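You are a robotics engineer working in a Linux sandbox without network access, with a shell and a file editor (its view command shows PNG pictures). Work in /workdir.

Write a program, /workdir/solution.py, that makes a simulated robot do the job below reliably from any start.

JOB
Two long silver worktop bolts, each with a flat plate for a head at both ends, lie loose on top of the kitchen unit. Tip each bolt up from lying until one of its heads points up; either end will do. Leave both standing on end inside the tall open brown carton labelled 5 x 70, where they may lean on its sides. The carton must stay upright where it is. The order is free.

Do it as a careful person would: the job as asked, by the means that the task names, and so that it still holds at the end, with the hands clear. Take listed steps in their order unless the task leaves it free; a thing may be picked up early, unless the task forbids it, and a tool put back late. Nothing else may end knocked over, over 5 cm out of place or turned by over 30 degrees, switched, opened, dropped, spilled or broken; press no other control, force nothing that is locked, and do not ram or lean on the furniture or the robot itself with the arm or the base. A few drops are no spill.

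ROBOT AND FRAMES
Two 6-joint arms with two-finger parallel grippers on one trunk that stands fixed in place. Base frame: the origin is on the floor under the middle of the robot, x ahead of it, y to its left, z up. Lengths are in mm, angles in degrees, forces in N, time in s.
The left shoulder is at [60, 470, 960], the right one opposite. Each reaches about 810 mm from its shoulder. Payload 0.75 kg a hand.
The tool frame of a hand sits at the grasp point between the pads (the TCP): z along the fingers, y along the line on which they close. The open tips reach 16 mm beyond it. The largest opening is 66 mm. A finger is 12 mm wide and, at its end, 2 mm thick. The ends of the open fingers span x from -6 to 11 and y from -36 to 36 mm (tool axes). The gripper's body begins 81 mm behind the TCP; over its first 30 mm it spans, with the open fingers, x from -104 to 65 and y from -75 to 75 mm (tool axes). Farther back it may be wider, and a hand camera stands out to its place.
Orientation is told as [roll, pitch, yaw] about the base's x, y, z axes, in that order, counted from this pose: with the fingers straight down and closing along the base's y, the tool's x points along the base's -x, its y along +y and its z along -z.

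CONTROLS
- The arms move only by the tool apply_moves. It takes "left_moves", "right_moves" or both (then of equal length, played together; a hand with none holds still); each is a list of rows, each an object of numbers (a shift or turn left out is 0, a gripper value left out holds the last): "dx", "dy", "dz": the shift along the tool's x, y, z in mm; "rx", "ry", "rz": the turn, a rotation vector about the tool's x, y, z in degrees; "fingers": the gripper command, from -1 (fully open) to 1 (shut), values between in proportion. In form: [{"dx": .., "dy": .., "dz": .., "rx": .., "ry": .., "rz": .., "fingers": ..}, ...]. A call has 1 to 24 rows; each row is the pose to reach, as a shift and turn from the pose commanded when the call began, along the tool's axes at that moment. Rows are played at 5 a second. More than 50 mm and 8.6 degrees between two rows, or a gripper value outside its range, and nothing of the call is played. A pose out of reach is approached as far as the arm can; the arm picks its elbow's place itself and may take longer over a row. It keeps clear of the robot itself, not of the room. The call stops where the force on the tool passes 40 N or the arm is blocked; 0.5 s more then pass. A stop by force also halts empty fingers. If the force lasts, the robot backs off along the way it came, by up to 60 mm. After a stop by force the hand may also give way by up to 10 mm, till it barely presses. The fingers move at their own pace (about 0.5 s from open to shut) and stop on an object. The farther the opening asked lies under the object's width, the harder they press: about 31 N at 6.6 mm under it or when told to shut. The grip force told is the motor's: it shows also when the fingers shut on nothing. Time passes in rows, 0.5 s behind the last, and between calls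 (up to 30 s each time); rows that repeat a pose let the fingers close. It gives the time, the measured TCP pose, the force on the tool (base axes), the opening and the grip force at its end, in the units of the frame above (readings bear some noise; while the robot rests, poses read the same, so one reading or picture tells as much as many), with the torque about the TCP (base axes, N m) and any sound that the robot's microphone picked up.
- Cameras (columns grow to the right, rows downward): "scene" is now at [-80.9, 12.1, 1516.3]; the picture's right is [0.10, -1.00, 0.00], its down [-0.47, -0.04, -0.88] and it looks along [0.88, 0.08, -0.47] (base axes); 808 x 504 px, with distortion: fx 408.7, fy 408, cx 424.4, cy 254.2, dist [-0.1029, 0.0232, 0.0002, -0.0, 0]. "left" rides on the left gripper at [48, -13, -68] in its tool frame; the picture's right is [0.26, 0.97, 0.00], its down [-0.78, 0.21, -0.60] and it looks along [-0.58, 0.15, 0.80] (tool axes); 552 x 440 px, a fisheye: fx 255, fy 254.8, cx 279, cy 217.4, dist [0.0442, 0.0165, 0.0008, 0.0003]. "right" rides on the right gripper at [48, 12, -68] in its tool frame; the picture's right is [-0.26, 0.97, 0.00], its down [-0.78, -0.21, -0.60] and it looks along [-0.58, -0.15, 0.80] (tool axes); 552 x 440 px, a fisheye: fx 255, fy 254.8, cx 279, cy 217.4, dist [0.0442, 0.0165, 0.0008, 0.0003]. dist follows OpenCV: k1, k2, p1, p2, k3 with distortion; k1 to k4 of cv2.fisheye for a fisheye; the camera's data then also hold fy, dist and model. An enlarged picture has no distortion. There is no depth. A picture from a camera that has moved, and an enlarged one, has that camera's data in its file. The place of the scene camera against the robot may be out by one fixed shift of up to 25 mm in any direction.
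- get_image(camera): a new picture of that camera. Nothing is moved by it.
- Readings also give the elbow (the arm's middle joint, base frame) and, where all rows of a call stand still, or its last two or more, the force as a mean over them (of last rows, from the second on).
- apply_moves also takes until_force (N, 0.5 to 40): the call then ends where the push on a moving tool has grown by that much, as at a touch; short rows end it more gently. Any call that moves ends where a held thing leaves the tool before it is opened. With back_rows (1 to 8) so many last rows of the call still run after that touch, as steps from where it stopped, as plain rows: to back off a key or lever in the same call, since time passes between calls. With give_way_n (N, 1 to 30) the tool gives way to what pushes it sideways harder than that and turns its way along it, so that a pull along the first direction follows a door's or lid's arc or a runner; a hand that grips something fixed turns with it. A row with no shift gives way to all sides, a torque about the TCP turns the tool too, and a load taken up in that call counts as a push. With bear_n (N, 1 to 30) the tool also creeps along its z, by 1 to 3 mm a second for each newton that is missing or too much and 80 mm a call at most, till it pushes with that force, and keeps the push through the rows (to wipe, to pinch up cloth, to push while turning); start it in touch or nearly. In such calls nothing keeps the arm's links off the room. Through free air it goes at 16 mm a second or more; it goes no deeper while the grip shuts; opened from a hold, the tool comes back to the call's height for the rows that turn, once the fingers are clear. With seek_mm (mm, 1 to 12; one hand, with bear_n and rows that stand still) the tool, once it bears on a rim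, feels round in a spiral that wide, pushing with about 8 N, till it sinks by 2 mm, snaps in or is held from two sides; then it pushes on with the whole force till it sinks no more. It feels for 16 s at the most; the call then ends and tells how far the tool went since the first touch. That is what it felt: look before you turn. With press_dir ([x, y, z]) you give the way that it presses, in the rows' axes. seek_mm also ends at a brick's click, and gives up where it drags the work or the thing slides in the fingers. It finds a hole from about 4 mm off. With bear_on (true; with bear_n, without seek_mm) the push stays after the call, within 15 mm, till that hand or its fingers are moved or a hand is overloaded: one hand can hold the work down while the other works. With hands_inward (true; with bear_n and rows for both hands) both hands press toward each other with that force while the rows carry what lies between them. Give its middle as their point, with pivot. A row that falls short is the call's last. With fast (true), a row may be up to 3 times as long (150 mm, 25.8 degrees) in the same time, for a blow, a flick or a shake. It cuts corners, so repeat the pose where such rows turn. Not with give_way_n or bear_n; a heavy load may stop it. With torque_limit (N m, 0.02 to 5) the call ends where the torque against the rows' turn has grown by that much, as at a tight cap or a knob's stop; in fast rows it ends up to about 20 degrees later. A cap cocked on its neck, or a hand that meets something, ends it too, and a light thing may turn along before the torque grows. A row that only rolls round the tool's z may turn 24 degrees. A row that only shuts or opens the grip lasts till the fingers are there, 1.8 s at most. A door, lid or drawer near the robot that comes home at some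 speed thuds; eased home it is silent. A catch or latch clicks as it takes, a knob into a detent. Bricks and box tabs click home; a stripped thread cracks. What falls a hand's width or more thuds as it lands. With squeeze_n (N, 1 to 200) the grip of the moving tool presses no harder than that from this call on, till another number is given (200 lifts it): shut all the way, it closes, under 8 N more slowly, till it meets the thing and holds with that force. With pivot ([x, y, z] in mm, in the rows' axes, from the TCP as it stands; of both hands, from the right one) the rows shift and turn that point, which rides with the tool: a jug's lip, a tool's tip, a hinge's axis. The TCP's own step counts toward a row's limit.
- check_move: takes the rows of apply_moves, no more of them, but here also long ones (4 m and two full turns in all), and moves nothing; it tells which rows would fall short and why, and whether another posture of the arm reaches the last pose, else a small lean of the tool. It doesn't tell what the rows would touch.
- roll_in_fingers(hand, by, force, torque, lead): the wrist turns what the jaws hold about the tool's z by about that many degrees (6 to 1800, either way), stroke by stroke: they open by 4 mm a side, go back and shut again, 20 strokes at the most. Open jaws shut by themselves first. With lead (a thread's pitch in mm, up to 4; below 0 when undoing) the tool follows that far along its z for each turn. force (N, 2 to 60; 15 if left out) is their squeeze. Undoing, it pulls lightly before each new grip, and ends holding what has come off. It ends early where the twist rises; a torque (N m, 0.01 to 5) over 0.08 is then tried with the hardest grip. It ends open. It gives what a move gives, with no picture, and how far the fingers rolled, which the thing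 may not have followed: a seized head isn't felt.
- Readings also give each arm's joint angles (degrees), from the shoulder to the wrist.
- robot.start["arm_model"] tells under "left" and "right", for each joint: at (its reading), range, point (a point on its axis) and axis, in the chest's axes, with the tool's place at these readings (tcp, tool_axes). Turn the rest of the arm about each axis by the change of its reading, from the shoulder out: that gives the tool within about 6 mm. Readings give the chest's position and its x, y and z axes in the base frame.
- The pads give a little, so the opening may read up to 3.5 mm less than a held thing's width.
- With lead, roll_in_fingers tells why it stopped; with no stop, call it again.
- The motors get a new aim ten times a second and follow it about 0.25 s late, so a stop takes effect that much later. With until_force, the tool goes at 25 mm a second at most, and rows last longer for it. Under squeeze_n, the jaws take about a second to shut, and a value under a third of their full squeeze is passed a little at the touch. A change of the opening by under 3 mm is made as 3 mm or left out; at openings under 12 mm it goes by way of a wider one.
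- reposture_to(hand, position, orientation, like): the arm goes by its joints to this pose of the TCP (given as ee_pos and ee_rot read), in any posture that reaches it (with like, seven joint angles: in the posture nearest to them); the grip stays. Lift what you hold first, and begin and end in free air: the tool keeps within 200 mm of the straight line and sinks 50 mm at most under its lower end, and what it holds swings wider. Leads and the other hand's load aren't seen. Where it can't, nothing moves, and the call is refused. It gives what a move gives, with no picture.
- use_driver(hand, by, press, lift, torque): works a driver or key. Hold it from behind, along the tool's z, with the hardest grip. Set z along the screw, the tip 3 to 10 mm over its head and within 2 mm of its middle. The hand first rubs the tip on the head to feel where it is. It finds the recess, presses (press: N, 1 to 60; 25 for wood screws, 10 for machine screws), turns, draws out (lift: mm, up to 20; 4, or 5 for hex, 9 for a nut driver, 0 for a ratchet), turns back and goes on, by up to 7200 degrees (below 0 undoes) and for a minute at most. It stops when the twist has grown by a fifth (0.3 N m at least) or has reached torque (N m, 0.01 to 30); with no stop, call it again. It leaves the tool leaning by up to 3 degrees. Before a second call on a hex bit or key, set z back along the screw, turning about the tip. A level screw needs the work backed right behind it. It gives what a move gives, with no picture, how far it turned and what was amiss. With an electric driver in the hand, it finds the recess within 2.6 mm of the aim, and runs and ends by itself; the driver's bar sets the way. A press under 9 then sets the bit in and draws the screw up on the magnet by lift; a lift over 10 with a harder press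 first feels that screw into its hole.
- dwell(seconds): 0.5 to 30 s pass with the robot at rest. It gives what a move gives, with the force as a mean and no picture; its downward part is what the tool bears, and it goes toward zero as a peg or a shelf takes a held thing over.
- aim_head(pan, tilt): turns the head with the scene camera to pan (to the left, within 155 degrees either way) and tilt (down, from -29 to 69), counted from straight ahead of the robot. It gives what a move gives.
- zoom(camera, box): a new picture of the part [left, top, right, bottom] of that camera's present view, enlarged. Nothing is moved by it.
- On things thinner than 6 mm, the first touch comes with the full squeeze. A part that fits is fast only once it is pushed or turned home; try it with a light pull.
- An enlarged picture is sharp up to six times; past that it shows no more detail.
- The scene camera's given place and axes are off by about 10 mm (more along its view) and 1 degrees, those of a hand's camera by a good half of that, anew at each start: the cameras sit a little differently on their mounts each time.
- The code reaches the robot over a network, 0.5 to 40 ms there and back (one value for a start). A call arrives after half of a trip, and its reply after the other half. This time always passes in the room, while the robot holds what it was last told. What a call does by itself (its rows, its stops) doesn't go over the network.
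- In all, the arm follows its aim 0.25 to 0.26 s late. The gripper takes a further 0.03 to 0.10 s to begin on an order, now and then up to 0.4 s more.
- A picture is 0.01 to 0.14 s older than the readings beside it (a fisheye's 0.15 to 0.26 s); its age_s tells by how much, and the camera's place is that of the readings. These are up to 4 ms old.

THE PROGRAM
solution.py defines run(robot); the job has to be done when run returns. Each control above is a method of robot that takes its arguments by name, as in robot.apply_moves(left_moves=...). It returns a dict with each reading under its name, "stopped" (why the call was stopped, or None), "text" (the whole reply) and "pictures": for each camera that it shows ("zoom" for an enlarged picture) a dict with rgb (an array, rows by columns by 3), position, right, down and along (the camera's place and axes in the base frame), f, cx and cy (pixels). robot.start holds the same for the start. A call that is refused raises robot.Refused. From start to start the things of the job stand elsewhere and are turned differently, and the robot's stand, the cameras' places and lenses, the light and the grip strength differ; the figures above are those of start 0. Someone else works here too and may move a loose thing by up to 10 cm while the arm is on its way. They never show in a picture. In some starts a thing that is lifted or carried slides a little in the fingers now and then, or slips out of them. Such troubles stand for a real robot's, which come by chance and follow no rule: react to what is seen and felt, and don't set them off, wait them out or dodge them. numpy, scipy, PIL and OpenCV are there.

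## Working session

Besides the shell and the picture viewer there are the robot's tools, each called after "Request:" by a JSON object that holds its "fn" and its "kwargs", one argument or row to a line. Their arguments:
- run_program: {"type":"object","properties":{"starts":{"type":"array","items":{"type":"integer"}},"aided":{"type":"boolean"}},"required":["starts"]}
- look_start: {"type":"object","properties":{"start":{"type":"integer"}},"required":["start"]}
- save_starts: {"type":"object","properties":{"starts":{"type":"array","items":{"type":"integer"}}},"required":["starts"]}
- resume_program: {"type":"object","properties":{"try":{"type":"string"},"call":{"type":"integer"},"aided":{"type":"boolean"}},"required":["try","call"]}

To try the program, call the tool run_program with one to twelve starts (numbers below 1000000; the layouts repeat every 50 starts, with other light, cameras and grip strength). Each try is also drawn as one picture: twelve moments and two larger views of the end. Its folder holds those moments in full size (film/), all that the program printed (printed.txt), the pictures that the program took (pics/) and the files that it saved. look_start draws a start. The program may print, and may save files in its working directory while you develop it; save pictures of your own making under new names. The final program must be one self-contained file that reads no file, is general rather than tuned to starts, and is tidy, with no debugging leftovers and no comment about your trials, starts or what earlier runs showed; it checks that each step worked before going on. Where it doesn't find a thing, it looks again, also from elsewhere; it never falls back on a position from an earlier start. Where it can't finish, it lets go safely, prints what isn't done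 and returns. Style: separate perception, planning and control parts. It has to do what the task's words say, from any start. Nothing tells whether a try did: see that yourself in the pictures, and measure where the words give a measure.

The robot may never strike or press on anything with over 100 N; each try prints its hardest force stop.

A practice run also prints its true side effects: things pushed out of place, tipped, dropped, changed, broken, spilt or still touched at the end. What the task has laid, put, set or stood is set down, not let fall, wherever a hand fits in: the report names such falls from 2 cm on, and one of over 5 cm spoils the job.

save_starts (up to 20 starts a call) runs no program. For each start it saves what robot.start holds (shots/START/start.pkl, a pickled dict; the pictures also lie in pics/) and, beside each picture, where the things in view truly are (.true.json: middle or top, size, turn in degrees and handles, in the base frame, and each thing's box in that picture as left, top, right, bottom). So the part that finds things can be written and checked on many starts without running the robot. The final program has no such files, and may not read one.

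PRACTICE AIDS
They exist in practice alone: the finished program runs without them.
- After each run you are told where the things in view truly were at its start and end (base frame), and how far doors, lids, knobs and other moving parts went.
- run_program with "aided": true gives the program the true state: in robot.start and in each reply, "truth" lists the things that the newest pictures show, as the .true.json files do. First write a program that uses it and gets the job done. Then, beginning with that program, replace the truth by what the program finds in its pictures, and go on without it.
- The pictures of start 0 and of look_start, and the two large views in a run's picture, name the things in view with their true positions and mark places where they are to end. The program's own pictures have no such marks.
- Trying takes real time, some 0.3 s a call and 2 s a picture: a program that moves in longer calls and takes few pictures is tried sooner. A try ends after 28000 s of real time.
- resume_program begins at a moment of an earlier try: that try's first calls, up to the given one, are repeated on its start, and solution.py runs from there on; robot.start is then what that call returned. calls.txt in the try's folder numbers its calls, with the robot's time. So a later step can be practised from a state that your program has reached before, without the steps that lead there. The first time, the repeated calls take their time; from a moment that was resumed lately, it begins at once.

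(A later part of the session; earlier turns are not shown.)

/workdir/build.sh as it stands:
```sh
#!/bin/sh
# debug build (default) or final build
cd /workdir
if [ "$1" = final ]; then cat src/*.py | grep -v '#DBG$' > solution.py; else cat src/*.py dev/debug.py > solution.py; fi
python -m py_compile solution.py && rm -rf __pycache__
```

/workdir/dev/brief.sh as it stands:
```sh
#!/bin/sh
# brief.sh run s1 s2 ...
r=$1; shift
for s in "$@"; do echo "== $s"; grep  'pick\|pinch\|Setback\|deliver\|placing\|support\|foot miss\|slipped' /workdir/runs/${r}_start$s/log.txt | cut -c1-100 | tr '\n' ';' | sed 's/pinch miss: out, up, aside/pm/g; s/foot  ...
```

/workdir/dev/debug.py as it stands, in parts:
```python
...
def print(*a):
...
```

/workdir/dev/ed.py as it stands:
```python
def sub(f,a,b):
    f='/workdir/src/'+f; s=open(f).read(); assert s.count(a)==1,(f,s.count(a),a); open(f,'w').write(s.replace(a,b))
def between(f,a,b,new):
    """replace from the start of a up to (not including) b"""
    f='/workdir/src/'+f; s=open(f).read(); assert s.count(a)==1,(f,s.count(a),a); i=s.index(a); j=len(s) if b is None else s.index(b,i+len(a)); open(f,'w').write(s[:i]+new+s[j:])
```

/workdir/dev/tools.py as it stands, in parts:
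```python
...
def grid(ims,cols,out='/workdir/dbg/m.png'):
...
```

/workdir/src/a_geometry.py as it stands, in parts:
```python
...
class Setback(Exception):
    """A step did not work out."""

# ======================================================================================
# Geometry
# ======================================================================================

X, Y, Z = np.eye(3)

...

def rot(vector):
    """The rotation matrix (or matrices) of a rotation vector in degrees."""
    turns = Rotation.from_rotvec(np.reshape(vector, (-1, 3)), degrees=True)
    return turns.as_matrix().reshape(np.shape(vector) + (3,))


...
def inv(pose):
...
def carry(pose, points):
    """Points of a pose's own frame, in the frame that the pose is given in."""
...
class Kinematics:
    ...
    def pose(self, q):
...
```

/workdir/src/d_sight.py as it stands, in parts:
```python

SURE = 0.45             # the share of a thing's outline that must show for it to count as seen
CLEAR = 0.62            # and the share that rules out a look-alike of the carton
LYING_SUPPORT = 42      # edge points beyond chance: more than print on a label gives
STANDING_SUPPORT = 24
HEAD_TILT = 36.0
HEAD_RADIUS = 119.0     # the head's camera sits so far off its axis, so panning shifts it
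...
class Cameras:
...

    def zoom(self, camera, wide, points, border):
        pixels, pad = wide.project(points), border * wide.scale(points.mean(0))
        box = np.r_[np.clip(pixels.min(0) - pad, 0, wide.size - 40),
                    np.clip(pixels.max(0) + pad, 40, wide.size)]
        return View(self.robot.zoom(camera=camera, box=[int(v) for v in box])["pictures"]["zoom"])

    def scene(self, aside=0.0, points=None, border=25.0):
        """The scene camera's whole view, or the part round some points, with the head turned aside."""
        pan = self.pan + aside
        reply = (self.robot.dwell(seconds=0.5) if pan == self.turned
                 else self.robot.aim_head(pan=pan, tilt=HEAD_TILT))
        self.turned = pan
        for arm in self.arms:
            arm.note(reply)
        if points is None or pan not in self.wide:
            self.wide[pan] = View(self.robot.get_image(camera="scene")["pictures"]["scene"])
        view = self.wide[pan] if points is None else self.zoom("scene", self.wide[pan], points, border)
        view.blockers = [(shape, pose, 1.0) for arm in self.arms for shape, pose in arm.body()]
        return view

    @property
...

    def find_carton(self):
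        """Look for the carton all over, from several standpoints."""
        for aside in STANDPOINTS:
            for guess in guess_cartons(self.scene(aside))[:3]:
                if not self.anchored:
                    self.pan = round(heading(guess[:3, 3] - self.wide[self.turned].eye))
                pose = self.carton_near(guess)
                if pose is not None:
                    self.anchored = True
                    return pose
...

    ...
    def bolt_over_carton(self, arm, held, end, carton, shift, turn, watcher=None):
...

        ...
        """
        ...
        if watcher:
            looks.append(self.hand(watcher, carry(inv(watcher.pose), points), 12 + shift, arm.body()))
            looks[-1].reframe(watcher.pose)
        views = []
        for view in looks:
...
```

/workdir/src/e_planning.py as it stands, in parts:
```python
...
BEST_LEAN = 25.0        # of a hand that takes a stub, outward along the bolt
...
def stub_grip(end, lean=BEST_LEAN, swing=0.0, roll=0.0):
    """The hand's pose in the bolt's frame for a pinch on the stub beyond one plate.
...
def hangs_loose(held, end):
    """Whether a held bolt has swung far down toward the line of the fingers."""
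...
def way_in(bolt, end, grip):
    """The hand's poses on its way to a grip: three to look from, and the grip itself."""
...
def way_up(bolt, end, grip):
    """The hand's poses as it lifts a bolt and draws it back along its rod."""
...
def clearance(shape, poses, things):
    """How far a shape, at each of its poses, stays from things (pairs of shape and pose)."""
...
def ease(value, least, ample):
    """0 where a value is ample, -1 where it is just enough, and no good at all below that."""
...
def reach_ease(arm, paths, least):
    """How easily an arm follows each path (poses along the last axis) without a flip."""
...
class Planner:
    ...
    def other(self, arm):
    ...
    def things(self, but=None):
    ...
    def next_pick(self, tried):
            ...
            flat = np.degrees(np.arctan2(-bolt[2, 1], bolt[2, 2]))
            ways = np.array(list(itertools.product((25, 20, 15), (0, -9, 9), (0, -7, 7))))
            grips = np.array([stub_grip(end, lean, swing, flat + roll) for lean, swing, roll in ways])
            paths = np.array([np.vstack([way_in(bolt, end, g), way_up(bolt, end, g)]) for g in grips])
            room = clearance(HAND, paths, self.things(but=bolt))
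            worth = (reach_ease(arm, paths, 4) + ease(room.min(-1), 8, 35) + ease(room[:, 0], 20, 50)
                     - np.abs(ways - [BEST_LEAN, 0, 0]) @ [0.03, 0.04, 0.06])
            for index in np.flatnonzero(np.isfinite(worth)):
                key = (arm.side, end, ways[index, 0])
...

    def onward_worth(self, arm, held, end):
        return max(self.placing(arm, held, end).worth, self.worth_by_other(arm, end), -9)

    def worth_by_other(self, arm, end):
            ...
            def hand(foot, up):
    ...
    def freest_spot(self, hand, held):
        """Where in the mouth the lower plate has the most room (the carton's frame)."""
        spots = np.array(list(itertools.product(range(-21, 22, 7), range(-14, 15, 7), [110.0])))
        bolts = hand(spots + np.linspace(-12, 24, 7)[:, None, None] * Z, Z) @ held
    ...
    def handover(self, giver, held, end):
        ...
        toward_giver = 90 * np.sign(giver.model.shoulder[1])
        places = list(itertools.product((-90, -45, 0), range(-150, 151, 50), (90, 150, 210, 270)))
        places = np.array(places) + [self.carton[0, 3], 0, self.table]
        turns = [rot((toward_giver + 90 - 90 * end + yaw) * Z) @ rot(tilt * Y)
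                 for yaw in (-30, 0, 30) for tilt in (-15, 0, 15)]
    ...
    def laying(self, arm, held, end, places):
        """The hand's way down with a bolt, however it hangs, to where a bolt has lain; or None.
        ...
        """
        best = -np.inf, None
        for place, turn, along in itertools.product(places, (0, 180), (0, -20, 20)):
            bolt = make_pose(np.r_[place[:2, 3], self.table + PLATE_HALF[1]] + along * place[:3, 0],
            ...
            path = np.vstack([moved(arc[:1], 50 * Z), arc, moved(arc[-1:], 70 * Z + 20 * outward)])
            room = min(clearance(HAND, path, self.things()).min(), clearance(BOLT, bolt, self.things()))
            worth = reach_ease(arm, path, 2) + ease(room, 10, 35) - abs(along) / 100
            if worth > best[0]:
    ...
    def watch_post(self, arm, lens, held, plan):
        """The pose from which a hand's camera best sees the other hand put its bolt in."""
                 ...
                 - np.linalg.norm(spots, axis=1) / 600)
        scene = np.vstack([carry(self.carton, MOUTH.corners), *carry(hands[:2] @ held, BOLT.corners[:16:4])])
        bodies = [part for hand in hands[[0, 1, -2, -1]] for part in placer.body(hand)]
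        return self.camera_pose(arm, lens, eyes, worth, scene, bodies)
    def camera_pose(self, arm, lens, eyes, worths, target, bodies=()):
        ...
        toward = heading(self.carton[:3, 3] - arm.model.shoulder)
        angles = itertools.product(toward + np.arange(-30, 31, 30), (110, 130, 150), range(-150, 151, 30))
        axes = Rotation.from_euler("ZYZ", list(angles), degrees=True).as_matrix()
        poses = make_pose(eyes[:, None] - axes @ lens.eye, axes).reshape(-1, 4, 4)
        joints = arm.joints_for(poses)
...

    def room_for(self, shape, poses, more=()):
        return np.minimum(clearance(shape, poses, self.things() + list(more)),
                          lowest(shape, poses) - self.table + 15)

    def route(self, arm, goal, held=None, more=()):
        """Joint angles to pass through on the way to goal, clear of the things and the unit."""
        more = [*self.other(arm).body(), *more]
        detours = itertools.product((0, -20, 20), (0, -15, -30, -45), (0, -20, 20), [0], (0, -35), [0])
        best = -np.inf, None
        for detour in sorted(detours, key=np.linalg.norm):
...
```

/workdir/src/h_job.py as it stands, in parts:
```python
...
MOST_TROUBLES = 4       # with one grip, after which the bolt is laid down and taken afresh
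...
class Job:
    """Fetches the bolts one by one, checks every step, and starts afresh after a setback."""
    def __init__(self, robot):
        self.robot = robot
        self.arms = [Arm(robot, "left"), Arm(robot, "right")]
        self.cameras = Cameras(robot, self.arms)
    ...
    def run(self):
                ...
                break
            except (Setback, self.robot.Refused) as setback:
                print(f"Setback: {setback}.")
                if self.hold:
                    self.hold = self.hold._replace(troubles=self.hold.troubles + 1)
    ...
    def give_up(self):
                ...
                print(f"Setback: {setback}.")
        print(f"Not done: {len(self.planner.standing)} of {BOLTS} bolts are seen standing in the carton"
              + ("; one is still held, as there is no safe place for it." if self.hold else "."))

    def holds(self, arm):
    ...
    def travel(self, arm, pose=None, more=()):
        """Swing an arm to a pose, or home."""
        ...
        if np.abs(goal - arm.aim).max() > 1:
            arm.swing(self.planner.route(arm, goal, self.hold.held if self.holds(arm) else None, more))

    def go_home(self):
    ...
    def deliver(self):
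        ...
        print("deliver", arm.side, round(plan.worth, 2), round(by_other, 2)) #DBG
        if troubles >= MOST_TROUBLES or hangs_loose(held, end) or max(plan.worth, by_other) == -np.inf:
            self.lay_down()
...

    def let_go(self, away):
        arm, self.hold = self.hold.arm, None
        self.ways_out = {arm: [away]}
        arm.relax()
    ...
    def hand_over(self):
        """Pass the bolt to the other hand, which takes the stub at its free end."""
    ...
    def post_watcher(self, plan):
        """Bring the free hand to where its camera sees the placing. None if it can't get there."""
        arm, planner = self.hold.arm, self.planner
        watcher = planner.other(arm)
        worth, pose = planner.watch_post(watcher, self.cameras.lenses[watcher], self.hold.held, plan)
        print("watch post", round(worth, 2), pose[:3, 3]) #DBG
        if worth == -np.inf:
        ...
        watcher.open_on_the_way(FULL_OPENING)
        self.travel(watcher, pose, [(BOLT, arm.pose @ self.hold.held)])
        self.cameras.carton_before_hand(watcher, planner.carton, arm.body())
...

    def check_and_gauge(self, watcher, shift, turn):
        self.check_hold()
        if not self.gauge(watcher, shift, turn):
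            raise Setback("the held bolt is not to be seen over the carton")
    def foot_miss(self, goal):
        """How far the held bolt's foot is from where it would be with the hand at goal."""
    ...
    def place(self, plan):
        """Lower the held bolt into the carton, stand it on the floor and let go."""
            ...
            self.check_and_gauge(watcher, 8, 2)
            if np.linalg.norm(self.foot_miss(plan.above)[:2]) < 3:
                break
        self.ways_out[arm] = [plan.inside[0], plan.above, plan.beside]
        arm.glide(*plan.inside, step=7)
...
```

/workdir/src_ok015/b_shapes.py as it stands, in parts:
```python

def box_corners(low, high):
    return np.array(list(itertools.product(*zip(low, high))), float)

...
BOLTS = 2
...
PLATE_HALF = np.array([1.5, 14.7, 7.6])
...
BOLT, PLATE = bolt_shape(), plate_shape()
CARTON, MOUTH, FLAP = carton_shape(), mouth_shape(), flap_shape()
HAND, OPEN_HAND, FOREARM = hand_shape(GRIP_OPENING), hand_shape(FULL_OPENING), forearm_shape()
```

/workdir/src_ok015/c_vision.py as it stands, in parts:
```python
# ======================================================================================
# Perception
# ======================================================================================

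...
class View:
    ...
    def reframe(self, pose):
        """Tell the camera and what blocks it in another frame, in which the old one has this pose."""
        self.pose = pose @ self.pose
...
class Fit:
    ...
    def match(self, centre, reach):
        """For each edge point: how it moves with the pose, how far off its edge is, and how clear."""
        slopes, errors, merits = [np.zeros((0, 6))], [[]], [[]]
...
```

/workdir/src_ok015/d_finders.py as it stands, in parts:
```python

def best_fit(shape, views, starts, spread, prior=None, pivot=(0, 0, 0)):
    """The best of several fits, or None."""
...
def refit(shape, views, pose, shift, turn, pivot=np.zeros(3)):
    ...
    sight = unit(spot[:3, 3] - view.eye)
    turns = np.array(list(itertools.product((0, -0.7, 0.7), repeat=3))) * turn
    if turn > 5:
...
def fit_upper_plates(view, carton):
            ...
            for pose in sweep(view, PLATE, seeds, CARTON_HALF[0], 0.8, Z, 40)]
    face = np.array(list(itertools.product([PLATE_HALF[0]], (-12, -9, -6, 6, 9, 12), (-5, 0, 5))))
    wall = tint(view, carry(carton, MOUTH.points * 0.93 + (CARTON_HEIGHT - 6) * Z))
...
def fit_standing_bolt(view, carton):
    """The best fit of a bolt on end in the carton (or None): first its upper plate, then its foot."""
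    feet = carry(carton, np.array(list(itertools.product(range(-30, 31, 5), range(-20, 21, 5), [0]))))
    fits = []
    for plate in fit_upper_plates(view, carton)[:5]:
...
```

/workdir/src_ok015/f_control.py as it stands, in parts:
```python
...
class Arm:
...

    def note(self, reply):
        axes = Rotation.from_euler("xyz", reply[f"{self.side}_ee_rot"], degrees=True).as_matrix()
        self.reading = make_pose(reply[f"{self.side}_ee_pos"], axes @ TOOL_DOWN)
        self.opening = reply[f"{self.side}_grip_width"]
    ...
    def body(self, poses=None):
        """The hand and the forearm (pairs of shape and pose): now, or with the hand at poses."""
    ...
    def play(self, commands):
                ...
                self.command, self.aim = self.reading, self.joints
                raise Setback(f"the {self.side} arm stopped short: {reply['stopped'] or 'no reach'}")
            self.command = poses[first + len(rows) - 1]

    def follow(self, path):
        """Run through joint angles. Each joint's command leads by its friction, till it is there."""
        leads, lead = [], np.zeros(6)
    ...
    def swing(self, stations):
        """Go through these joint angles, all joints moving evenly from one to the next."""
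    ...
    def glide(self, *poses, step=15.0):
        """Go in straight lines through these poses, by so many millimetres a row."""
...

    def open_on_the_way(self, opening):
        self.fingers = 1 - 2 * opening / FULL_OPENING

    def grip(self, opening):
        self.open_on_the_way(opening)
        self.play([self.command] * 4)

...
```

```bash
cd /workdir/dev && python - <<'E'
from ed import *
# --- geometry / shapes
sub('b_shapes.py','def box_corners(low, high):','''# ======================================================================================
# The shapes of the things and of the robot
# ======================================================================================

def box_corners(low, high):''')
# --- vision
sub('c_vision.py','"""Tell the camera and what blocks it in another frame, in which the old one has this pose."""',
    '"""Move the camera and what blocks it to a frame in which the old one has this pose."""')
sub('c_vision.py','"""For each edge point: how it moves with the pose, how far off its edge is, and how clear."""',
    '"""For each edge point: how it moves with the pose, how far off its edge is, how clear."""')
sub('c_vision.py','''# Perception
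''','''# Perception: fitting shapes to the edges in pictures
''')
sub('d_finders.py','def best_fit(shape','''# ======================================================================================
# Perception: finding the carton and the bolts in a view
# ======================================================================================

def best_fit(shape''')
sub('d_finders.py','''    """The best fit of a bolt on end in the carton (or None): first its upper plate, then its foot."""
    feet = carry(carton, np.array(list(itertools.product(range(-30, 31, 5), range(-20, 21, 5), [0]))))
''','''    """The best fit of a bolt on end in the carton, or None. Its upper plate is found first."""
    feet = carry(carton, grid(range(-30, 31, 5), range(-20, 21, 5), [0]))
''')
sub('a_geometry.py','''def rot(vector):''','''def grid(*values):
    """Every combination of the given values, one to a row."""
    return np.array(list(itertools.product(*values)), float)


def rot(vector):''')
sub('b_shapes.py','return np.array(list(itertools.product(*zip(low, high))), float)','return grid(*zip(low, high))')
sub('d_finders.py','turns = np.array(list(itertools.product((0, -0.7, 0.7), repeat=3))) * turn','turns = grid(*[(0, -0.7, 0.7)] * 3) * turn')
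sub('d_finders.py','face = np.array(list(itertools.product([PLATE_HALF[0]], (-12, -9, -6, 6, 9, 12), (-5, 0, 5))))','face = grid([PLATE_HALF[0]], (-12, -9, -6, 6, 9, 12), (-5, 0, 5))')
# --- sight
sub('d_sight.py','SURE = 0.45 ','''# ======================================================================================
# Perception: working the cameras
# ======================================================================================

SURE = 0.45 ''')
sub('d_sight.py','''LYING_SUPPORT = 42      # edge points beyond chance: more than print on a label gives
STANDING_SUPPORT = 24
''','''LYING_SUPPORT = 42      # edge points beyond chance that make a lying bolt
STANDING_SUPPORT = 24   # and a standing one, of which less is seen
''')
sub('d_sight.py','''    def zoom(self, camera, wide, points, border):
''','''    def zoom(self, camera, wide, points, border):
        """An enlarged view round some points, which the wide view tells where to find."""
''')
sub('d_sight.py','"""The scene camera\'s whole view, or the part round some points, with the head turned aside."""',
    '"""The scene camera\'s view, whole or round some points, with the head turned aside."""')
sub('d_sight.py','''        view = self.wide[pan] if points is None else self.zoom("scene", self.wide[pan], points, border)
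''','''        view = self.wide[pan]
        if points is not None:
            view = self.zoom("scene", view, points, border)
''')
sub('d_sight.py','''            looks.append(self.hand(watcher, carry(inv(watcher.pose), points), 12 + shift, arm.body()))
''','''            before_hand = carry(inv(watcher.pose), points)
            looks.append(self.hand(watcher, before_hand, 12 + shift, arm.body()))
''')
# --- planning
sub('e_planning.py','''            ways = np.array(list(itertools.product((25, 20, 15), (0, -9, 9), (0, -7, 7))))
            grips = np.array([stub_grip(end, lean, swing, flat + roll) for lean, swing, roll in ways])
            paths = np.array([np.vstack([way_in(bolt, end, g), way_up(bolt, end, g)]) for g in grips])
            room = clearance(HAND, paths, self.things(but=bolt))
            worth = (reach_ease(arm, paths, 4) + ease(room.min(-1), 8, 35) + ease(room[:, 0], 20, 50)
                     - np.abs(ways - [BEST_LEAN, 0, 0]) @ [0.03, 0.04, 0.06])
''','''            ways = grid((25, 20, 15), (0, -9, 9), (0, -7, 7))       # lean, swing and roll
            grips = [stub_grip(end, *way) for way in ways + [0, 0, flat]]
            paths = np.array([[*way_in(bolt, end, g), *way_up(bolt, end, g)] for g in grips])
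            room = clearance(HAND, paths, self.things(but=bolt))
            worth = (reach_ease(arm, paths, 4)
                     + ease(room.min(-1), 8, 35) + ease(room[:, 0], 20, 50)
                     - np.abs(ways - [BEST_LEAN, 0, 0]) @ [0.03, 0.04, 0.06])
''')
sub('e_planning.py','spots = np.array(list(itertools.product(range(-21, 22, 7), range(-14, 15, 7), [110.0])))','spots = grid(range(-21, 22, 7), range(-14, 15, 7), [110])')
sub('e_planning.py','''        places = list(itertools.product((-90, -45, 0), range(-150, 151, 50), (90, 150, 210, 270)))
        places = np.array(places) + [self.carton[0, 3], 0, self.table]
''','''        places = grid((-90, -45, 0), range(-150, 151, 50), (90, 150, 210, 270))
        places += [self.carton[0, 3], 0, self.table]
''')
sub('e_planning.py','''            room = min(clearance(HAND, path, self.things()).min(), clearance(BOLT, bolt, self.things()))
''','''            room = min(clearance(HAND, path, things).min(), clearance(BOLT, bolt, things))
''')
sub('e_planning.py','''        best = -np.inf, None
        for place, turn, along''','''        best, things = (-np.inf, None), self.things()
        for place, turn, along''')
sub('e_planning.py','''        scene = np.vstack([carry(self.carton, MOUTH.corners), *carry(hands[:2] @ held, BOLT.corners[:16:4])])
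''','''        plates = carry(hands[:2] @ held, BOLT.corners[:16:4])
        scene = np.vstack([carry(self.carton, MOUTH.corners), *plates])
''')
sub('e_planning.py','''        angles = itertools.product(toward + np.arange(-30, 31, 30), (110, 130, 150), range(-150, 151, 30))
        axes = Rotation.from_euler("ZYZ", list(angles), degrees=True).as_matrix()
''','''        angles = grid(toward + np.arange(-30, 31, 30), (110, 130, 150), range(-150, 151, 30))
        axes = Rotation.from_euler("ZYZ", angles, degrees=True).as_matrix()
''')
sub('e_planning.py','''        detours = itertools.product((0, -20, 20), (0, -15, -30, -45), (0, -20, 20), [0], (0, -35), [0])
''','''        detours = grid((0, -20, 20), (0, -15, -30, -45), (0, -20, 20), [0], (0, -35), [0])
''')
sub('e_planning.py','''    def onward_worth(self, arm, held, end):
''','''    def onward_worth(self, arm, held, end):
        """What the best way on is worth, once a bolt is held so."""
''')
sub('e_planning.py','''    def room_for(self, shape, poses, more=()):
''','''    def room_for(self, shape, poses, more=()):
        """How far a shape stays from the known things, some more, and the unit's top."""
''')
# --- control
sub('f_control.py','''                raise Setback(f"the {self.side} arm stopped short: {reply['stopped'] or 'no reach'}")
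''','''                why = reply["stopped"] or "out of reach"
                raise Setback(f"the {self.side} arm stopped short: {why}")
''')
sub('f_control.py','"""Run through joint angles. Each joint\'s command leads by its friction, till it is there."""',
    '"""Run through joint angles. Each joint\'s command leads by its friction on the way."""')
sub('f_control.py','''    def note(self, reply):
''','''    def note(self, reply):
        """Take the arm's readings from a reply of the robot."""
''')
sub('f_control.py','''    def open_on_the_way(self, opening):
''','''    def open_on_the_way(self, opening):
        """Set the opening that the fingers take during the next move."""
''')
sub('f_control.py','''    def grip(self, opening):
''','''    def grip(self, opening):
        """Open or shut the fingers where the hand is."""
''')
# --- job
sub('h_job.py','''        print(f"Not done: {len(self.planner.standing)} of {BOLTS} bolts are seen standing in the carton"
              + ("; one is still held, as there is no safe place for it." if self.hold else "."))
''','''        print(f"Not done: {len(self.planner.standing)} of {BOLTS} bolts stand in the carton.")
        if self.hold:
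            print("One bolt is still held, as there is no safe place for it.")
''')
sub('h_job.py','''            arm.swing(self.planner.route(arm, goal, self.hold.held if self.holds(arm) else None, more))
''','''            held = self.hold.held if self.holds(arm) else None
            arm.swing(self.planner.route(arm, goal, held, more))
''')
between('h_job.py','        if troubles >= MOST_TROUBLES or hangs_loose','    def let_go(self','''        best = max(plan.worth, by_other)
        if best == -np.inf or hangs_loose(held, end) or troubles >= MOST_TROUBLES:
            self.lay_down()
            raise Setback("the bolt had to be laid down again")
        if plan.worth < by_other:
            self.hand_over()
        else:
            self.place(plan)

    def lay_down(self):
        """Lay a held bolt back on the unit, if need be with the hand that took it up."""
        if not self.hold:
            return
        if self.hold.passed and self.planner.laying(*self.hold[:3], self.places) is None:
            self.hand_over()
        arm, path = self.hold.arm, self.planner.laying(*self.hold[:3], self.places)
        if path is None:
            raise Setback("there is no place to lay the bolt down")
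        self.travel(self.planner.other(arm))
        self.travel(arm, path[0])
        arm.glide(*path[1:-1], step=10)
        self.let_go(path[-1])

''')
sub('h_job.py','''    def let_go(self, away):
''','''    def let_go(self, away):
        """Open the fingers from a bolt that has been set down, and draw the hand back to away."""
''')
sub('h_job.py','''        worth, pose = planner.watch_post(watcher, self.cameras.lenses[watcher], self.hold.held, plan)
''','''        worth, pose = planner.watch_post(watcher, self.cameras.lenses[watcher], held, plan)
''')
sub('h_job.py','''        arm, planner = self.hold.arm, self.planner
''','''        arm, held, planner = self.hold.arm, self.hold.held, self.planner
''')
sub('h_job.py','self.travel(watcher, pose, [(BOLT, arm.pose @ self.hold.held)])','self.travel(watcher, pose, [(BOLT, arm.pose @ held)])')
sub('h_job.py','''    def find_carton(self):
        planner''','''    def find_carton(self):
        """See that the carton is still where it was, or else find it anew."""
        planner''')
sub('h_job.py','''    def check_and_gauge(self, watcher, shift, turn):
''','''    def check_and_gauge(self, watcher, shift, turn):
        """Make sure of the bolt, both in the fingers and against the carton."""
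''')
sub('h_job.py','''            if np.linalg.norm(self.foot_miss(plan.above)[:2]) < 3:
                break
''','''            miss = np.linalg.norm(self.foot_miss(plan.above)[:2])
            if miss < 3:
                break
        if miss > 6:
            raise Setback("the bolt does not come to rest over the carton's mouth")
''')
E
cd /workdir && grep -v '#DBG$' src/*.py | awk -F: '{l=$0; sub(/^[^:]*:/,"",l); if (length(l)>100) print $1": "l}'; ./build.sh final; grep -n "itertools" solution.py; head -5 src/b_shapes.py; tail -3 src/a_geometry.py; grep -h "foot miss" runs/015*/log.txt | wc -l
```

```text
7:import itertools
36:    return np.array(list(itertools.product(*values)), float)
737:        seeds = itertools.starmap(seed, itertools.product(swings, rolls, (-3, 0, 3)))
1092:        for bolt, arm, end in itertools.product(self.lying, self.arms, (1, -1)):
1182:        for *place, slant in itertools.product(shares, (-1, 1), [0], slants):
1241:        for place, turn, along in itertools.product(places, (0, 180), (0, -20, 20)):


# ======================================================================================
# The shapes of the things and of the robot
# ======================================================================================
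        low = np.maximum(self.low, [-180, -180, -180, -180, 8, -180])
        stretch = (self.upper + self.fore) * (1 - np.cos(np.radians(q[..., 2] - self.bend) / 2))
        return np.minimum(np.minimum(q - low, self.high - q).min(-1), stretch / 2 - 1)
88
```

```bash
cd /workdir && for d in runs/01[2345]_start*; do echo -n "$d: "; grep "^deliver" $d/log.txt | awk '{printf "%s(%s,%s)%s ", $2,$3,$4, ($3+0<$4+0 || $3=="-inf")?"*":""}'; echo; done; dev/brief.sh 015 61 15 16 18 19 20 21 23 24 25
```

```text
runs/012_start0: left(-0.09,-inf) right(-inf,-1.38)* left(-0.45,-inf) 
runs/012_start2: right(-0.06,-1.65) left(-0.63,-1.18) 
runs/012_start3: left(-0.06,-inf) right(-inf,-1.59)* left(-0.49,-inf) 
runs/012_start4: right(-0.06,-1.45) left(-0.52,-1.27) 
runs/012_start5: right(-0.2,-1.54) left(-0.41,-1.52) 
runs/012_start6: left(-0.15,-1.69) right(-0.26,-1.45) right(-0.26,-1.45) right(-0.31,-1.45) 
runs/013_start10: right(-0.0,-inf) 
runs/013_start11: right(-0.73,-inf) right(-0.83,-inf) right(-0.83,-inf) right(-0.83,-inf) right(-0.83,-inf) right(-0.83,-inf) right(-0.83,-inf) right(-0.83,-inf) right(-0.83,-inf) 
runs/013_start12: right(-0.15,-inf) left(-inf,-1.15)* right(-0.11,-inf) 
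runs/013_start13: left(-0.18,-1.15) right(-0.15,-1.24) 
runs/013_start14: right(-0.33,-1.15) left(-0.09,-1.44) 
runs/013_start7: right(-0.25,-1.33) left(-0.32,-1.46) 
runs/013_start8: left(-0.0,-1.11) 
runs/013_start9: right(-0.2,-1.24) left(-0.18,-1.18) 
runs/014_start10: right(-0.06,-inf) left(-inf,-1.18)* right(-0.22,-inf) 
runs/014_start11: left(-inf,-2.35)* right(-1.36,-inf) right(-1.64,-inf) right(-1.53,-inf) right(-1.86,-inf) right(-1.3,-inf) right(-1.34,-inf) right(-1.47,-inf) 
runs/014_start17: right(-0.73,-1.45) left(-0.4,-1.97) 
runs/014_start22: right(-0.06,-2.23) left(-1.7,-1.08)* left(-1.69,-1.17)* right(-0.15,-inf) 
runs/014_start27: right(-0.62,-1.98) left(-0.99,-1.53) 
runs/014_start8: left(-0.06,-1.15) right(-0.18,-1.06) 
runs/015_start15: right(-0.06,-1.24) left(-0.25,-1.06) 
runs/015_start16: left(-0.12,-1.15) right(-0.21,-1.24) 
runs/015_start18: left(-0.12,-inf) right(-inf,-1.24)* left(-0.29,-inf) 
runs/015_start19: right(-0.21,-1.29) left(-0.41,-1.29) 
runs/015_start20: right(-0.06,-1.15) left(-0.15,-1.07) 
runs/015_start21: right(-0.36,-1.15) left(-0.09,-1.53) 
runs/015_start23: left(-0.18,-1.23) right(-0.27,-1.28) 
runs/015_start24: right(-0.12,-inf) left(-inf,-1.05)* right(-0.04,-inf) 
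runs/015_start25: right(-0.0,-1.5) left(-0.63,-1.13) 
runs/015_start61: right(-1.47,-inf) left(-1.74,-3.42) 
== 61

pick right 1 -1.13 [0. 0. 0.];Setback: the bolt is not where it was.;
pick right 1 -1.33 [0. 0. 0.];pm [-3.7 -1.8 0.3];deliver right -1.47 -inf;placing -1.26 sight 0.0 side 150.0 foot [[20.7 2.5 6.]] up [4. -11. 134.5]; fm [-1.5 -0.7 -2.1]; fm [-1.1 -0.7 0.7]; fm [-0.1 -2.9 0.3]; fm [-0.1 -2.9 0.3]; support 65 foot -2.2;
pick left 1 -2.84 [-6.2 -9.4 9.6];pm [0.9 2.3 0.7];pm [-1. 0. 1.8];deliver left -1.74 -3.42;placing -0.96 sight 0.67 side 130.0 foot [[-10.7 2.2 7.5]] up [9.7 -13.8 133.9]; fm [0.9 -0.4 -1.9]; fm [2.1 3. 1.3]; fm [5.3 4. 6.4]; fm [0.9 -0.1 3.7]; support 56 foot -0.8; support 52 foot -0.9;
== 15

pick right -1 -0.06 [0. 0. 0.];pm [2.4 -1.4 0.7];pm [-0.5 -0.1 -0.4];deliver right -0.06 -1.24;placing -0.08 sight 0.87 side 250.0 foot [[13.9 2.4 3.]] up [4. -11. 134.5]; fm [-1.4 0.7 0.7]; fm [2.9 2.2 -5.5]; fm [4.2 2.3 1.9]; fm [4.2 2.3 1.9]; support 58 foot -0.7;
pick left 1 -0.19 [0. 0. 0.];Setback: the bolt is not where it was.;
pick left 1 -0.19 [0. 0. 0.];pm [-0.9 -0. 0.7];deliver left -0.25 -1.06;placing -0.26 sight 0.67 side 140.0 foot [[-18. 3.4 4.5]] up [-4. -11. 134.5]; fm [1. -0.2 0.8]; fm [1.1 -0.7 -0.1]; fm [1. -0.8 -0.6]; fm [1. -0.8 -0.6]; support 59 foot -0.2; support 53 foot -0.0;
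== 16

pick left 1 -0.06 [0. 0. 0.];pm [-1.8 -2. 1.3];deliver left -0.12 -1.15;placing -0.12 sight 0.87 side 100.0 foot [[-19.6 2.9 4.5]] up [-4. -11. 134.5]; fm [-0.5 3.6 2.1]; fm [0.1 0.2 0.9]; fm [1.2 -2.3 -3.2]; fm [4.3 0.7 -0.7]; fm [4.3 0.7 -0.7]; support 60 foot 3.5;
pick right -1 -0.19 [0. 0. 0.];pm [0.2 -2.7 -5.];pm [-0.1 -0.9 -1.1];deliver right -0.21 -1.24;placing -0.21 sight 0.87 side 260.0 foot [[20.2 2.7 4.5]] up [4. -11. 134.5]; fm [-0.8 2.9 -0.7]; fm [-0.4 -0.2 -0.1]; fm [-2.7 1. -7.5]; fm [2.1 -4. -3.4]; fm [2.1 -4. -3.4]; support 73 foot 6.5; support 73 foot 12.8;
== 18

pick left 1 -0.06 [0. 0. 0.];pm [-1.7 -2.7 -0.3];deliver left -0.12 -inf;placing -0.12 sight 0.8 side 120.0 foot [[-15.1 3.3 4.5]] up [-4. -11. 134.5]; fm [3.2 -0.7 -0.6]; fm [0.2 0.6 -0.5]; fm [2.3 2.1 -7.3]; fm [2.4 5.5 -2.6]; fm [2.4 5.5 -2.6]; support 67 foot 1.4;
pick right 1 -1.39 [0. 0. 0.];pm [2.1 -1.6 -0.2];pm [2.4 -0.9 -0.1];pm [-1.4 -1.2 -0.5];deliver right -inf -1.24;pm [-0.2 -2. -2.];deliver left -0.29 -inf;placing -0.41 sight 0.47 side 150.0 foot [[20.7 2.5 3.]] up [4. -11. 134.5]; fm [0.8 3.6 0.6]; fm [-1.5 -0.9 0.2]; fm [0.4 1. -7.5]; fm [3.3 1.2 1.2]; fm [3.3 1.2 1.2]; support 44 foot -2.5; support 44 foot 0.1;
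== 19

pick right 1 -0.15 [0. 0. 0.];pm [2.4 -1.2 -1.8];pm [-0.8 2.4 -1.5];pm [-1.3 1.3 -0.7];deliver right -0.21 -1.29;placing -0.21 sight 0.8 side 250.0 foot [[13.5 -0.6 4.5]] up [4. -11. 134.5]; fm [0.8 -1.8 -1.8]; fm [1.3 -0.3 -3.4]; fm [1.4 -3. 1.1]; fm [1.4 -3. 1.1]; support 72 foot -3.0;
pick left 1 -0.23 [0. 0. 0.];pm [-2.6 -2.2 2.2];deliver left -0.41 -1.29;placing -0.26 sight 0.73 side 140.0 foot [[-21.7 2. 6.]] up [-4. -11. 134.5]; fm [0.8 -0.8 0.6]; fm [0.1 1. -3.4]; fm [0.4 3. -1.1]; fm [0.4 3. -1.1]; support 73 foot -1.9; support 61 foot -1.3;
== 20

pick right -1 -0.06 [0. 0. 0.];Setback: the bolt is not where it was.;
pick right -1 -0.06 [0. 0. 0.];pm [0. -2.2 1.3];deliver right -0.06 -1.15;placing -0.06 sight 0.87 side 250.0 foot [[21.1 2.3 3.]] up [4. -11. 134.5]; fm [-0.2 0.9 1.4]; fm [0.9 -0.1 -1.3]; fm [2.7 -1.7 -0.1]; fm [2.7 -1.7 -0.1]; support 42 foot -2.5;
pick left -1 -0.15 [0. 0. 0.];pm [0. -1.3 1.6];deliver left -0.15 -1.07;placing -0.15 sight 0.87 side 100.0 foot [[-17. 3.5 3.]] up [-4. -11. 134.5]; fm [-0.4 -2.3 2.5]; fm [-2.3 0.5 -3.8]; fm [-0.7 0.7 -2.5]; fm [-0.7 0.7 -2.5]; support 69 foot 0.3; support 59 foot -0.8;
== 21

pick right -1 -0.33 [0. 0. 0.];Setback: the bolt is not where it was.;
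pick right -1 -0.33 [0. 0. 0.];pm [0. -1.3 2.7];deliver right -0.36 -1.15;placing -0.36 sight 0.67 side 210.0 foot [[21.4 2.2 3.]] up [4. -11. 134.5]; fm [3.7 0.1 -0.2]; fm [-0.5 -0.3 -0.5]; fm [3.1 -3.8 -1.5]; fm [3.1 -0.7 -0.6]; fm [3.1 -0.7 -0.6]; support 54 foot 5.8;
pick left -1 -0.45 [0. 0. -9.];pm [3.3 -0.9 -1.9];pm [2.1 -0.7 -1.4];pm [-0.1 -0.1 0.3];deliver left -0.09 -1.53;placing -0.09 sight 0.87 side 110.0 foot [[-14.6 -3.8 1.5]] up [-4. -11. 134.5]; fm [2.7 1.4 -0.]; fm [2.3 0.6 -0.4]; fm [2.6 1.6 -2.5]; fm [4.9 2.2 4.4]; fm [0.4 0.8 0.2]; support 60 foot -3.4; support 49 foot -8.0;
== 23

pick left 1 -0.06 [0. 0. 0.];pm [-1.9 -2.6 1.6];deliver left -0.18 -1.23;placing -0.18 sight 0.87 side 100.0 foot [[-14.5 3. 6.]] up [-4. -11. 134.5]; fm [-0.1 0.7 1.6]; fm [-0.5 -0.1 -6.6]; fm [-1.1 -0.5 -1.9]; fm [-1.1 -0.5 -1.9]; support 77 foot -3.5;
pick right -1 -0.17 [0. 0. 0.];Setback: the bolt is not where it was.;
pick right -1 -0.17 [0. 0. 0.];pm [-0.7 -1.6 -1.];deliver right -0.27 -1.28;placing -0.27 sight 0.67 side 220.0 foot [[18.2 3.3 4.5]] up [4. -11. 134.5]; fm [1.9 -0.4 -0.8]; fm [-1.1 -2.3 -2.8]; fm [-0. -0.6 -0.1]; fm [-0. -0.6 -0.1]; support 70 foot -2.3; support 68 foot -1.7;
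== 24

pick right 1 -0.06 [0. 0. 0.];pm [-2. -3.1 -2.4];deliver right -0.12 -inf;placing -0.12 sight 0.87 side 250.0 foot [[-14.7 3.1 4.5]] up [-4. -11. 134.5]; fm [-2.4 2.5 -0.1]; fm [0.6 -0.2 -0.7]; fm [-2.4 0.9 -1.2]; fm [-0.3 0.4 1.2]; fm [-0.3 0.4 1.2]; support 76 foot -0.0;
pick left -1 -1.3 [0. 0. 0.];pm [0.1 -2.9 -0.7];deliver left -inf -1.05;pm [-1. -2.4 -1.9];deliver right -0.04 -inf;placing -0.04 sight 0.87 side 240.0 foot [[16.4 -3.5 1.5]] up [-6.5 5. 134.7]; fm [0.7 2.6 2.]; fm [-2.3 -0.2 0.2]; fm [0.9 -1.2 -0.2]; fm [0.9 -1.2 -0.2]; support 61 foot -0.6; support 66 foot 7.0;
== 25

pick right 1 -0.06 [0. 0. 0.];Setback: the bolt is not where it was.;
pick right 1 -0.06 [0. 0. 0.];pm [2.2 -2.1 0.9];pm [0.4 -2.1 0.2];deliver right -0.0 -1.5;placing -0.07 sight 0.8 side 240.0 foot [[14.5 -3.8 3.]] up [4. -11. 134.5]; fm [-0.7 -0.9 1.4]; fm [3. -1.4 -8.3]; fm [2. -3.9 0.9]; fm [2. -3.9 0.9]; support 69 foot -4.8;
pick left 1 -0.45 [0. 0. 0.];pm [1. -1.1 0.4];Setback: the left arm stopped short: stopped in row 5 (left hand): the held thing left the tool; the;The bolt has slipped out of the fingers.;
pick left 1 -0.77 [0. 0. 0.];pm [-2. 1.3 -0.3];deliver left -0.63 -1.13;placing -0.63 sight 0.27 side 150.0 foot [[-21.2 2.3 6.]] up [-4. -11. 134.5]; fm [-2.4 2. -4.7]; fm [-0.7 -0.3 0.6]; fm [0.1 -1.4 -0.6]; fm [3.1 2.3 1.4]; fm [3.1 2.3 1.4]; support 72 foot 2.1; support 55 foot -3.0;
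```

```bash
cd /workdir/dev && python - <<'E'
from ed import *
sub('h_job.py','''            except (Setback, self.robot.Refused) as setback:
                print(f"Setback: {setback}.")
                if self.hold:''','''            except self.failures as setback:
                print(f"Setback: {setback}.")
                if self.hold:''')
sub('h_job.py','''            except (Setback, self.robot.Refused) as setback:
''','''            except self.failures as setback:
''')
sub('h_job.py','''        self.robot = robot
        self.arms = [Arm''','''        self.failures = (Setback, robot.Refused, np.linalg.LinAlgError)
        self.arms = [Arm''')
E
cd /workdir && grep -n "self.robot" src/h_job.py; cat > dev/force_lay.py <<'E'

FORCED=set()
_deliver=Job.deliver
def forced_deliver(self):
    if self.hold.passed not in FORCED:
        FORCED.add(self.hold.passed); print("Setback: DEBUG forcing a lay-down, passed", self.hold.passed)
        self.hold=self.hold._replace(troubles=MOST_TROUBLES)
    _deliver(self)
Job.deliver=forced_deliver
E
./build.sh && cat dev/force_lay.py >> solution.py
```

```text
(no output)
```

Request:
{"fn": "run_program", "kwargs": {
  "starts": [26,28,68,74],
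  "aided": true
}}

```text
start 26: the program crashed; ended at 65 s after 54 calls; force stops 0; side effects: worktop bolt is still touched; picture: runs/016_start26/film.png
truly, at the start (base frame, mm): worktop bolt middle [447.0, -127.0, 953.0], turned -99.0 degrees; open box of five by seventy screws middle [409.0, 21.0, 1048.0], turned 174.0 degrees; worktop bolt middle [438.0, 149.0, 953.0], turned 80.0 degrees; brass screw middle [420.0, -326.0, 949.0], turned -90.0 degrees
truly, at the end (base frame, mm): worktop bolt middle [447.0, -127.0, 953.0], turned -99.0 degrees; open box of five by seventy screws middle [409.0, 21.0, 1048.0], turned 174.0 degrees; worktop bolt middle [428.0, 248.0, 1023.0], turned 80.0 degrees; brass screw middle [420.0, -326.0, 949.0], turned -90.0 degrees
truly, parts that move: east base cupboard left door turns from 0 (shut) to 100 (open) degrees: 0 at the start, 0 to 0 on the way, 0 at the end
t29 Setback: the bolt is not where it was.
t65 Setback: DEBUG forcing a lay-down, passed
Traceback (most recent call last):
  File "solution.py", line 1850, in run
    return Job(robot).run() #DBG
           ~~~~~~~~~~~~~~^^
  File "solution.py", line 1511, in run
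    if self.work():
       ~~~~~~~~~^^
  File "solution.py", line 1530, in work
    self.deliver()
    ~~~~~~~~~~~~^^
  File "solution.py", line 1893, in forced_deliver
    _deliver(self)
    ~~~~~~~~^^^^^^
  File "solution.py", line 1710, in deliver
    self.lay_down()
    ~~~~~~~~~~~~~^^
  File "solution.py", line 1723, in lay_down
    arm, path = self.hold.arm, self.planner.laying(*self.hold[:3], self.places)
                               ~~~~~~~~~~~~~~~~~~~^^^^^^^^^^^^^^^^^^^^^^^^^^^^^
  File "solution.py", line 1257, in laying
    hand, outward = bolt @ stub_grip(end), end * bolt[:3, 0]
                           ~~~~~~~~~^^^^^
  File "solution.py", line 1009, in stub_grip
    outward = end * X
              ~~~~^~~
ValueError: operands could not be broadcast together with shapes (4,4) (3,)

start 28: the program crashed; ended at 43 s after 35 calls; force stops 0; side effects: worktop bolt is still touched; picture: runs/016_start28/film.png
truly, at the start (base frame, mm): worktop bolt middle [525.0, -162.0, 953.0], turned -127.0 degrees; open box of five by seventy screws middle [513.0, 8.0, 1048.0], turned -83.0 degrees; worktop bolt middle [538.0, 235.0, 953.0], turned -119.0 degrees; brass screw middle [520.0, -331.0, 949.0], turned -90.0 degrees
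truly, at the end (base frame, mm): worktop bolt middle [507.0, -183.0, 1021.0], turned -127.0 degrees; open box of five by seventy screws middle [513.0, 8.0, 1048.0], turned -83.0 degrees; worktop bolt middle [538.0, 235.0, 953.0], turned -119.0 degrees; brass screw middle [520.0, -331.0, 949.0], turned -90.0 degrees
truly, parts that move: east base cupboard right door turns from 0 (shut) to 100 (open) degrees: 0 at the start, 0 to 0 on the way, 0 at the end
t44 Setback: DEBUG forcing a lay-down, passed
Traceback (most recent call last):
  File "solution.py", line 1850, in run
    return Job(robot).run() #DBG
           ~~~~~~~~~~~~~~^^
  File "solution.py", line 1511, in run
    if self.work():
       ~~~~~~~~~^^
  File "solution.py", line 1530, in work
    self.deliver()
    ~~~~~~~~~~~~^^
  File "solution.py", line 1893, in forced_deliver
    _deliver(self)
    ~~~~~~~~^^^^^^
  File "solution.py", line 1710, in deliver
    self.lay_down()
    ~~~~~~~~~~~~~^^
  File "solution.py", line 1723, in lay_down
    arm, path = self.hold.arm, self.planner.laying(*self.hold[:3], self.places)
                               ~~~~~~~~~~~~~~~~~~~^^^^^^^^^^^^^^^^^^^^^^^^^^^^^
  File "solution.py", line 1257, in laying
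    hand, outward = bolt @ stub_grip(end), end * bolt[:3, 0]
                           ~~~~~~~~~^^^^^
  File "solution.py", line 1009, in stub_grip
    outward = end * X
              ~~~~^~~
ValueError: operands could not be broadcast together with shapes (4,4) (3,)

start 68: the program crashed; ended at 45 s after 37 calls; force stops 0; side effects: worktop bolt is still touched; picture: runs/016_start68/film.png
truly, at the start (base frame, mm): worktop bolt middle [435.0, -144.0, 953.0], turned -129.0 degrees; open box of five by seventy screws middle [429.0, 25.0, 1047.0], turned 157.0 degrees; worktop bolt middle [404.0, 271.0, 953.0], turned 79.0 degrees; brass screw middle [420.0, -299.0, 949.0], turned -90.0 degrees
truly, at the end (base frame, mm): worktop bolt middle [435.0, -144.0, 953.0], turned -129.0 degrees; open box of five by seventy screws middle [429.0, 25.0, 1047.0], turned 157.0 degrees; worktop bolt middle [409.0, 298.0, 1025.0], turned 79.0 degrees; brass screw middle [420.0, -299.0, 949.0], turned -90.0 degrees
truly, parts that move: east base cupboard left door turns from 0 (shut) to 100 (open) degrees: 0 at the start, 0 to 0 on the way, 0 at the end
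t45 Setback: DEBUG forcing a lay-down, passed
Traceback (most recent call last):
  File "solution.py", line 1850, in run
    return Job(robot).run() #DBG
           ~~~~~~~~~~~~~~^^
  File "solution.py", line 1511, in run
    if self.work():
       ~~~~~~~~~^^
  File "solution.py", line 1530, in work
    self.deliver()
    ~~~~~~~~~~~~^^
  File "solution.py", line 1893, in forced_deliver
    _deliver(self)
    ~~~~~~~~^^^^^^
  File "solution.py", line 1710, in deliver
    self.lay_down()
    ~~~~~~~~~~~~~^^
  File "solution.py", line 1723, in lay_down
    arm, path = self.hold.arm, self.planner.laying(*self.hold[:3], self.places)
                               ~~~~~~~~~~~~~~~~~~~^^^^^^^^^^^^^^^^^^^^^^^^^^^^^
  File "solution.py", line 1257, in laying
    hand, outward = bolt @ stub_grip(end), end * bolt[:3, 0]
                           ~~~~~~~~~^^^^^
  File "solution.py", line 1009, in stub_grip
    outward = end * X
              ~~~~^~~
ValueError: operands could not be broadcast together with shapes (4,4) (3,)

start 74: the program crashed; ended at 85 s after 65 calls; force stops 0; side effects: worktop bolt is still touched; picture: runs/016_start74/film.png
truly, at the start (base frame, mm): worktop bolt middle [391.0, -323.0, 953.0], turned -66.0 degrees; open box of five by seventy screws middle [392.0, -176.0, 1047.0], turned 30.0 degrees; worktop bolt middle [360.0, 18.0, 953.0], turned -68.0 degrees; brass screw middle [370.0, -519.0, 949.0], turned -90.0 degrees; hob unit top drawer middle [467.0, 642.0, 817.0], slid to 0.0 (shut 0.0, open 400.0)
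truly, at the end (base frame, mm): worktop bolt middle [417.0, -342.0, 1020.0], turned -76.0 degrees; open box of five by seventy screws middle [392.0, -176.0, 1047.0], turned 30.0 degrees; worktop bolt middle [360.0, 18.0, 953.0], turned -68.0 degrees; hob unit top drawer middle [467.0, 642.0, 817.0], slid to 0.0 (shut 0.0, open 400.0)
truly, parts that move: hob unit top drawer slides from 0 (shut) to 400 (open) mm: 0 at the start, 0 to 0 on the way, 0 at the end; east base cupboard right door turns from 0 (shut) to 100 (open) degrees: 0 at the start, 0 to 0 on the way, 0 at the end
t23 Setback: the bolt is not where it was.
t38 Setback: the bolt is not where it was.
t53 Setback: the bolt is not where it was.
t85 Setback: DEBUG forcing a lay-down, passed
Traceback (most recent call last):
  File "solution.py", line 1850, in run
    return Job(robot).run() #DBG
           ~~~~~~~~~~~~~~^^
  File "solution.py", line 1511, in run
    if self.work():
       ~~~~~~~~~^^
  File "solution.py", line 1530, in work
    self.deliver()
    ~~~~~~~~~~~~^^
  File "solution.py", line 1893, in forced_deliver
    _deliver(self)
    ~~~~~~~~^^^^^^
  File "solution.py", line 1710, in deliver
    self.lay_down()
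    ~~~~~~~~~~~~~^^
  File "solution.py", line 1723, in lay_down
    arm, path = self.hold.arm, self.planner.laying(*self.hold[:3], self.places)
                               ~~~~~~~~~~~~~~~~~~~^^^^^^^^^^^^^^^^^^^^^^^^^^^^^
  File "solution.py", line 1257, in laying
    hand, outward = bolt @ stub_grip(end), end * bolt[:3, 0]
                           ~~~~~~~~~^^^^^
  File "solution.py", line 1009, in stub_grip
    outward = end * X
              ~~~~^~~
ValueError: operands could not be broadcast together with shapes (4,4) (3,)
```

```bash
cd /workdir/dev && python - <<'E'
from ed import *
between('h_job.py','        if self.hold.passed and self.planner.laying','        if path is None:','''        if self.hold.passed and self.way_to_lay_down() is None:
            self.hand_over()
        arm, path = self.hold.arm, self.way_to_lay_down()
''')
sub('h_job.py','''    def let_go(self, away):''','''    def way_to_lay_down(self):
        return self.planner.laying(self.hold.arm, self.hold.held, self.hold.end, self.places)

    def let_go(self, away):''')
E
cd /workdir; cat runs/016_start74/log.txt | head -60; cat dev/show.py | head -40
```

```text
#0 c5 t5 carton 0.84 n172 
#1 c7 t8 carton 0.87 n172 
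#2 c11 t14 lying 0.67 n181 
#3 c15 t17 lying 0.65 n175 
pick right 1 -0.06 [0. 0. 0.]
#4 c18 t23 before hand 0.31 n252 [ 7.8 30.4  1.6 -0.4 -1.5 -3.7]
Setback: the bolt is not where it was.
#5 c21 t29 carton again 0.86 n172 [-0.1  0.1  0.1  1.   0.5 -0.1]
#6 c23 t31 lying 0.69 n180 
#7 c25 t32 lying 0.66 n173 
pick right 1 -0.27 [ 0. -5.  0.]
#8 c28 t38 before hand 0.35 n226 [  4.3  30.8 -16.3  -0.5  -0.1  -4.8]
Setback: the bolt is not where it was.
#9 c31 t44 carton again 0.86 n172 [ 0.  -0.  -0.   1.   0.5  0. ]
#10 c33 t46 lying 0.70 n180 
#11 c35 t47 lying 0.67 n173 
pick right 1 -0.36 [0. 0. 0.]
#12 c38 t53 before hand 0.26 n300 [11.4 29.7 13.  -0.9  0.5 -3.5]
Setback: the bolt is not where it was.
#13 c41 t59 carton again 0.86 n172 [-0.   0.  -0.   1.   0.5 -0. ]
#14 c43 t60 lying 0.70 n180 
#15 c45 t62 lying 0.67 n173 
pick right 1 -0.42 [-0. -0. -9.]
#16 c48 t68 before hand 0.50 n232 [  9.6  27.7 -15.3  -0.3   3.9  -4.4]
#17 c50 t70 still lying 0.68 n173 
#18 c53 t73 before hand 0.55 n226 [-0.4  3.  -1.5 -1.  -0.3  0.8]
#19 c57 t76 before hand 0.53 n221 [-0.3  0.4  0.1 -0.3 -0.1  0.2]
#20 c61 t80 before hand 0.55 n213 [-0.6 -0.2  1.   0.4 -1.   0.2]
pinch miss: out, up, aside [ 1.  -2.2  1. ]
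opening 4.9
#21 c65 t85 in hand 0.66 n172 [ 2.6 12.8  2.9 -6.9  0.2  7.8]
held [ 3.5  0.6 -0.7 -2.3  0.9  0.9]
Setback: DEBUG forcing a lay-down, passed False
deliver right -0.0 -inf
"""show.py cols size run:note[:view] ...   (view -1 default; suffix r = raw)"""
from tools import *
cols,size=int(sys.argv[1]),int(sys.argv[2]); ims=[]; cache={}
for a in sys.argv[3:]:
    raw=a.endswith('r'); f=a.rstrip('r').split(':'); 
    if f[0]: run=f[0].replace('_','_start')
    n=cache.setdefault(run,None) or notes(run); cache[run]=n; x=n[int(f[1])]; v=unpack(x['views'][int(f[2]) if len(f)>2 else -1])
    g=np.log(0.45)/np.log(np.clip(np.percentile(v.rgb,70),20,115)/255); v.rgb=(255*(v.rgb/255.)**g).astype(np.uint8)
    ims.append(label(fitin(draw(v,[] if raw or x['pose'] is None else [(globals()[x['shape']],x['pose'])],1),(size,size if v.size[0]<600 else size)),f"{run} #{f[1]} {x['tag']} {x['score'] or 0:.2f}"))
grid(ims,cols)
```

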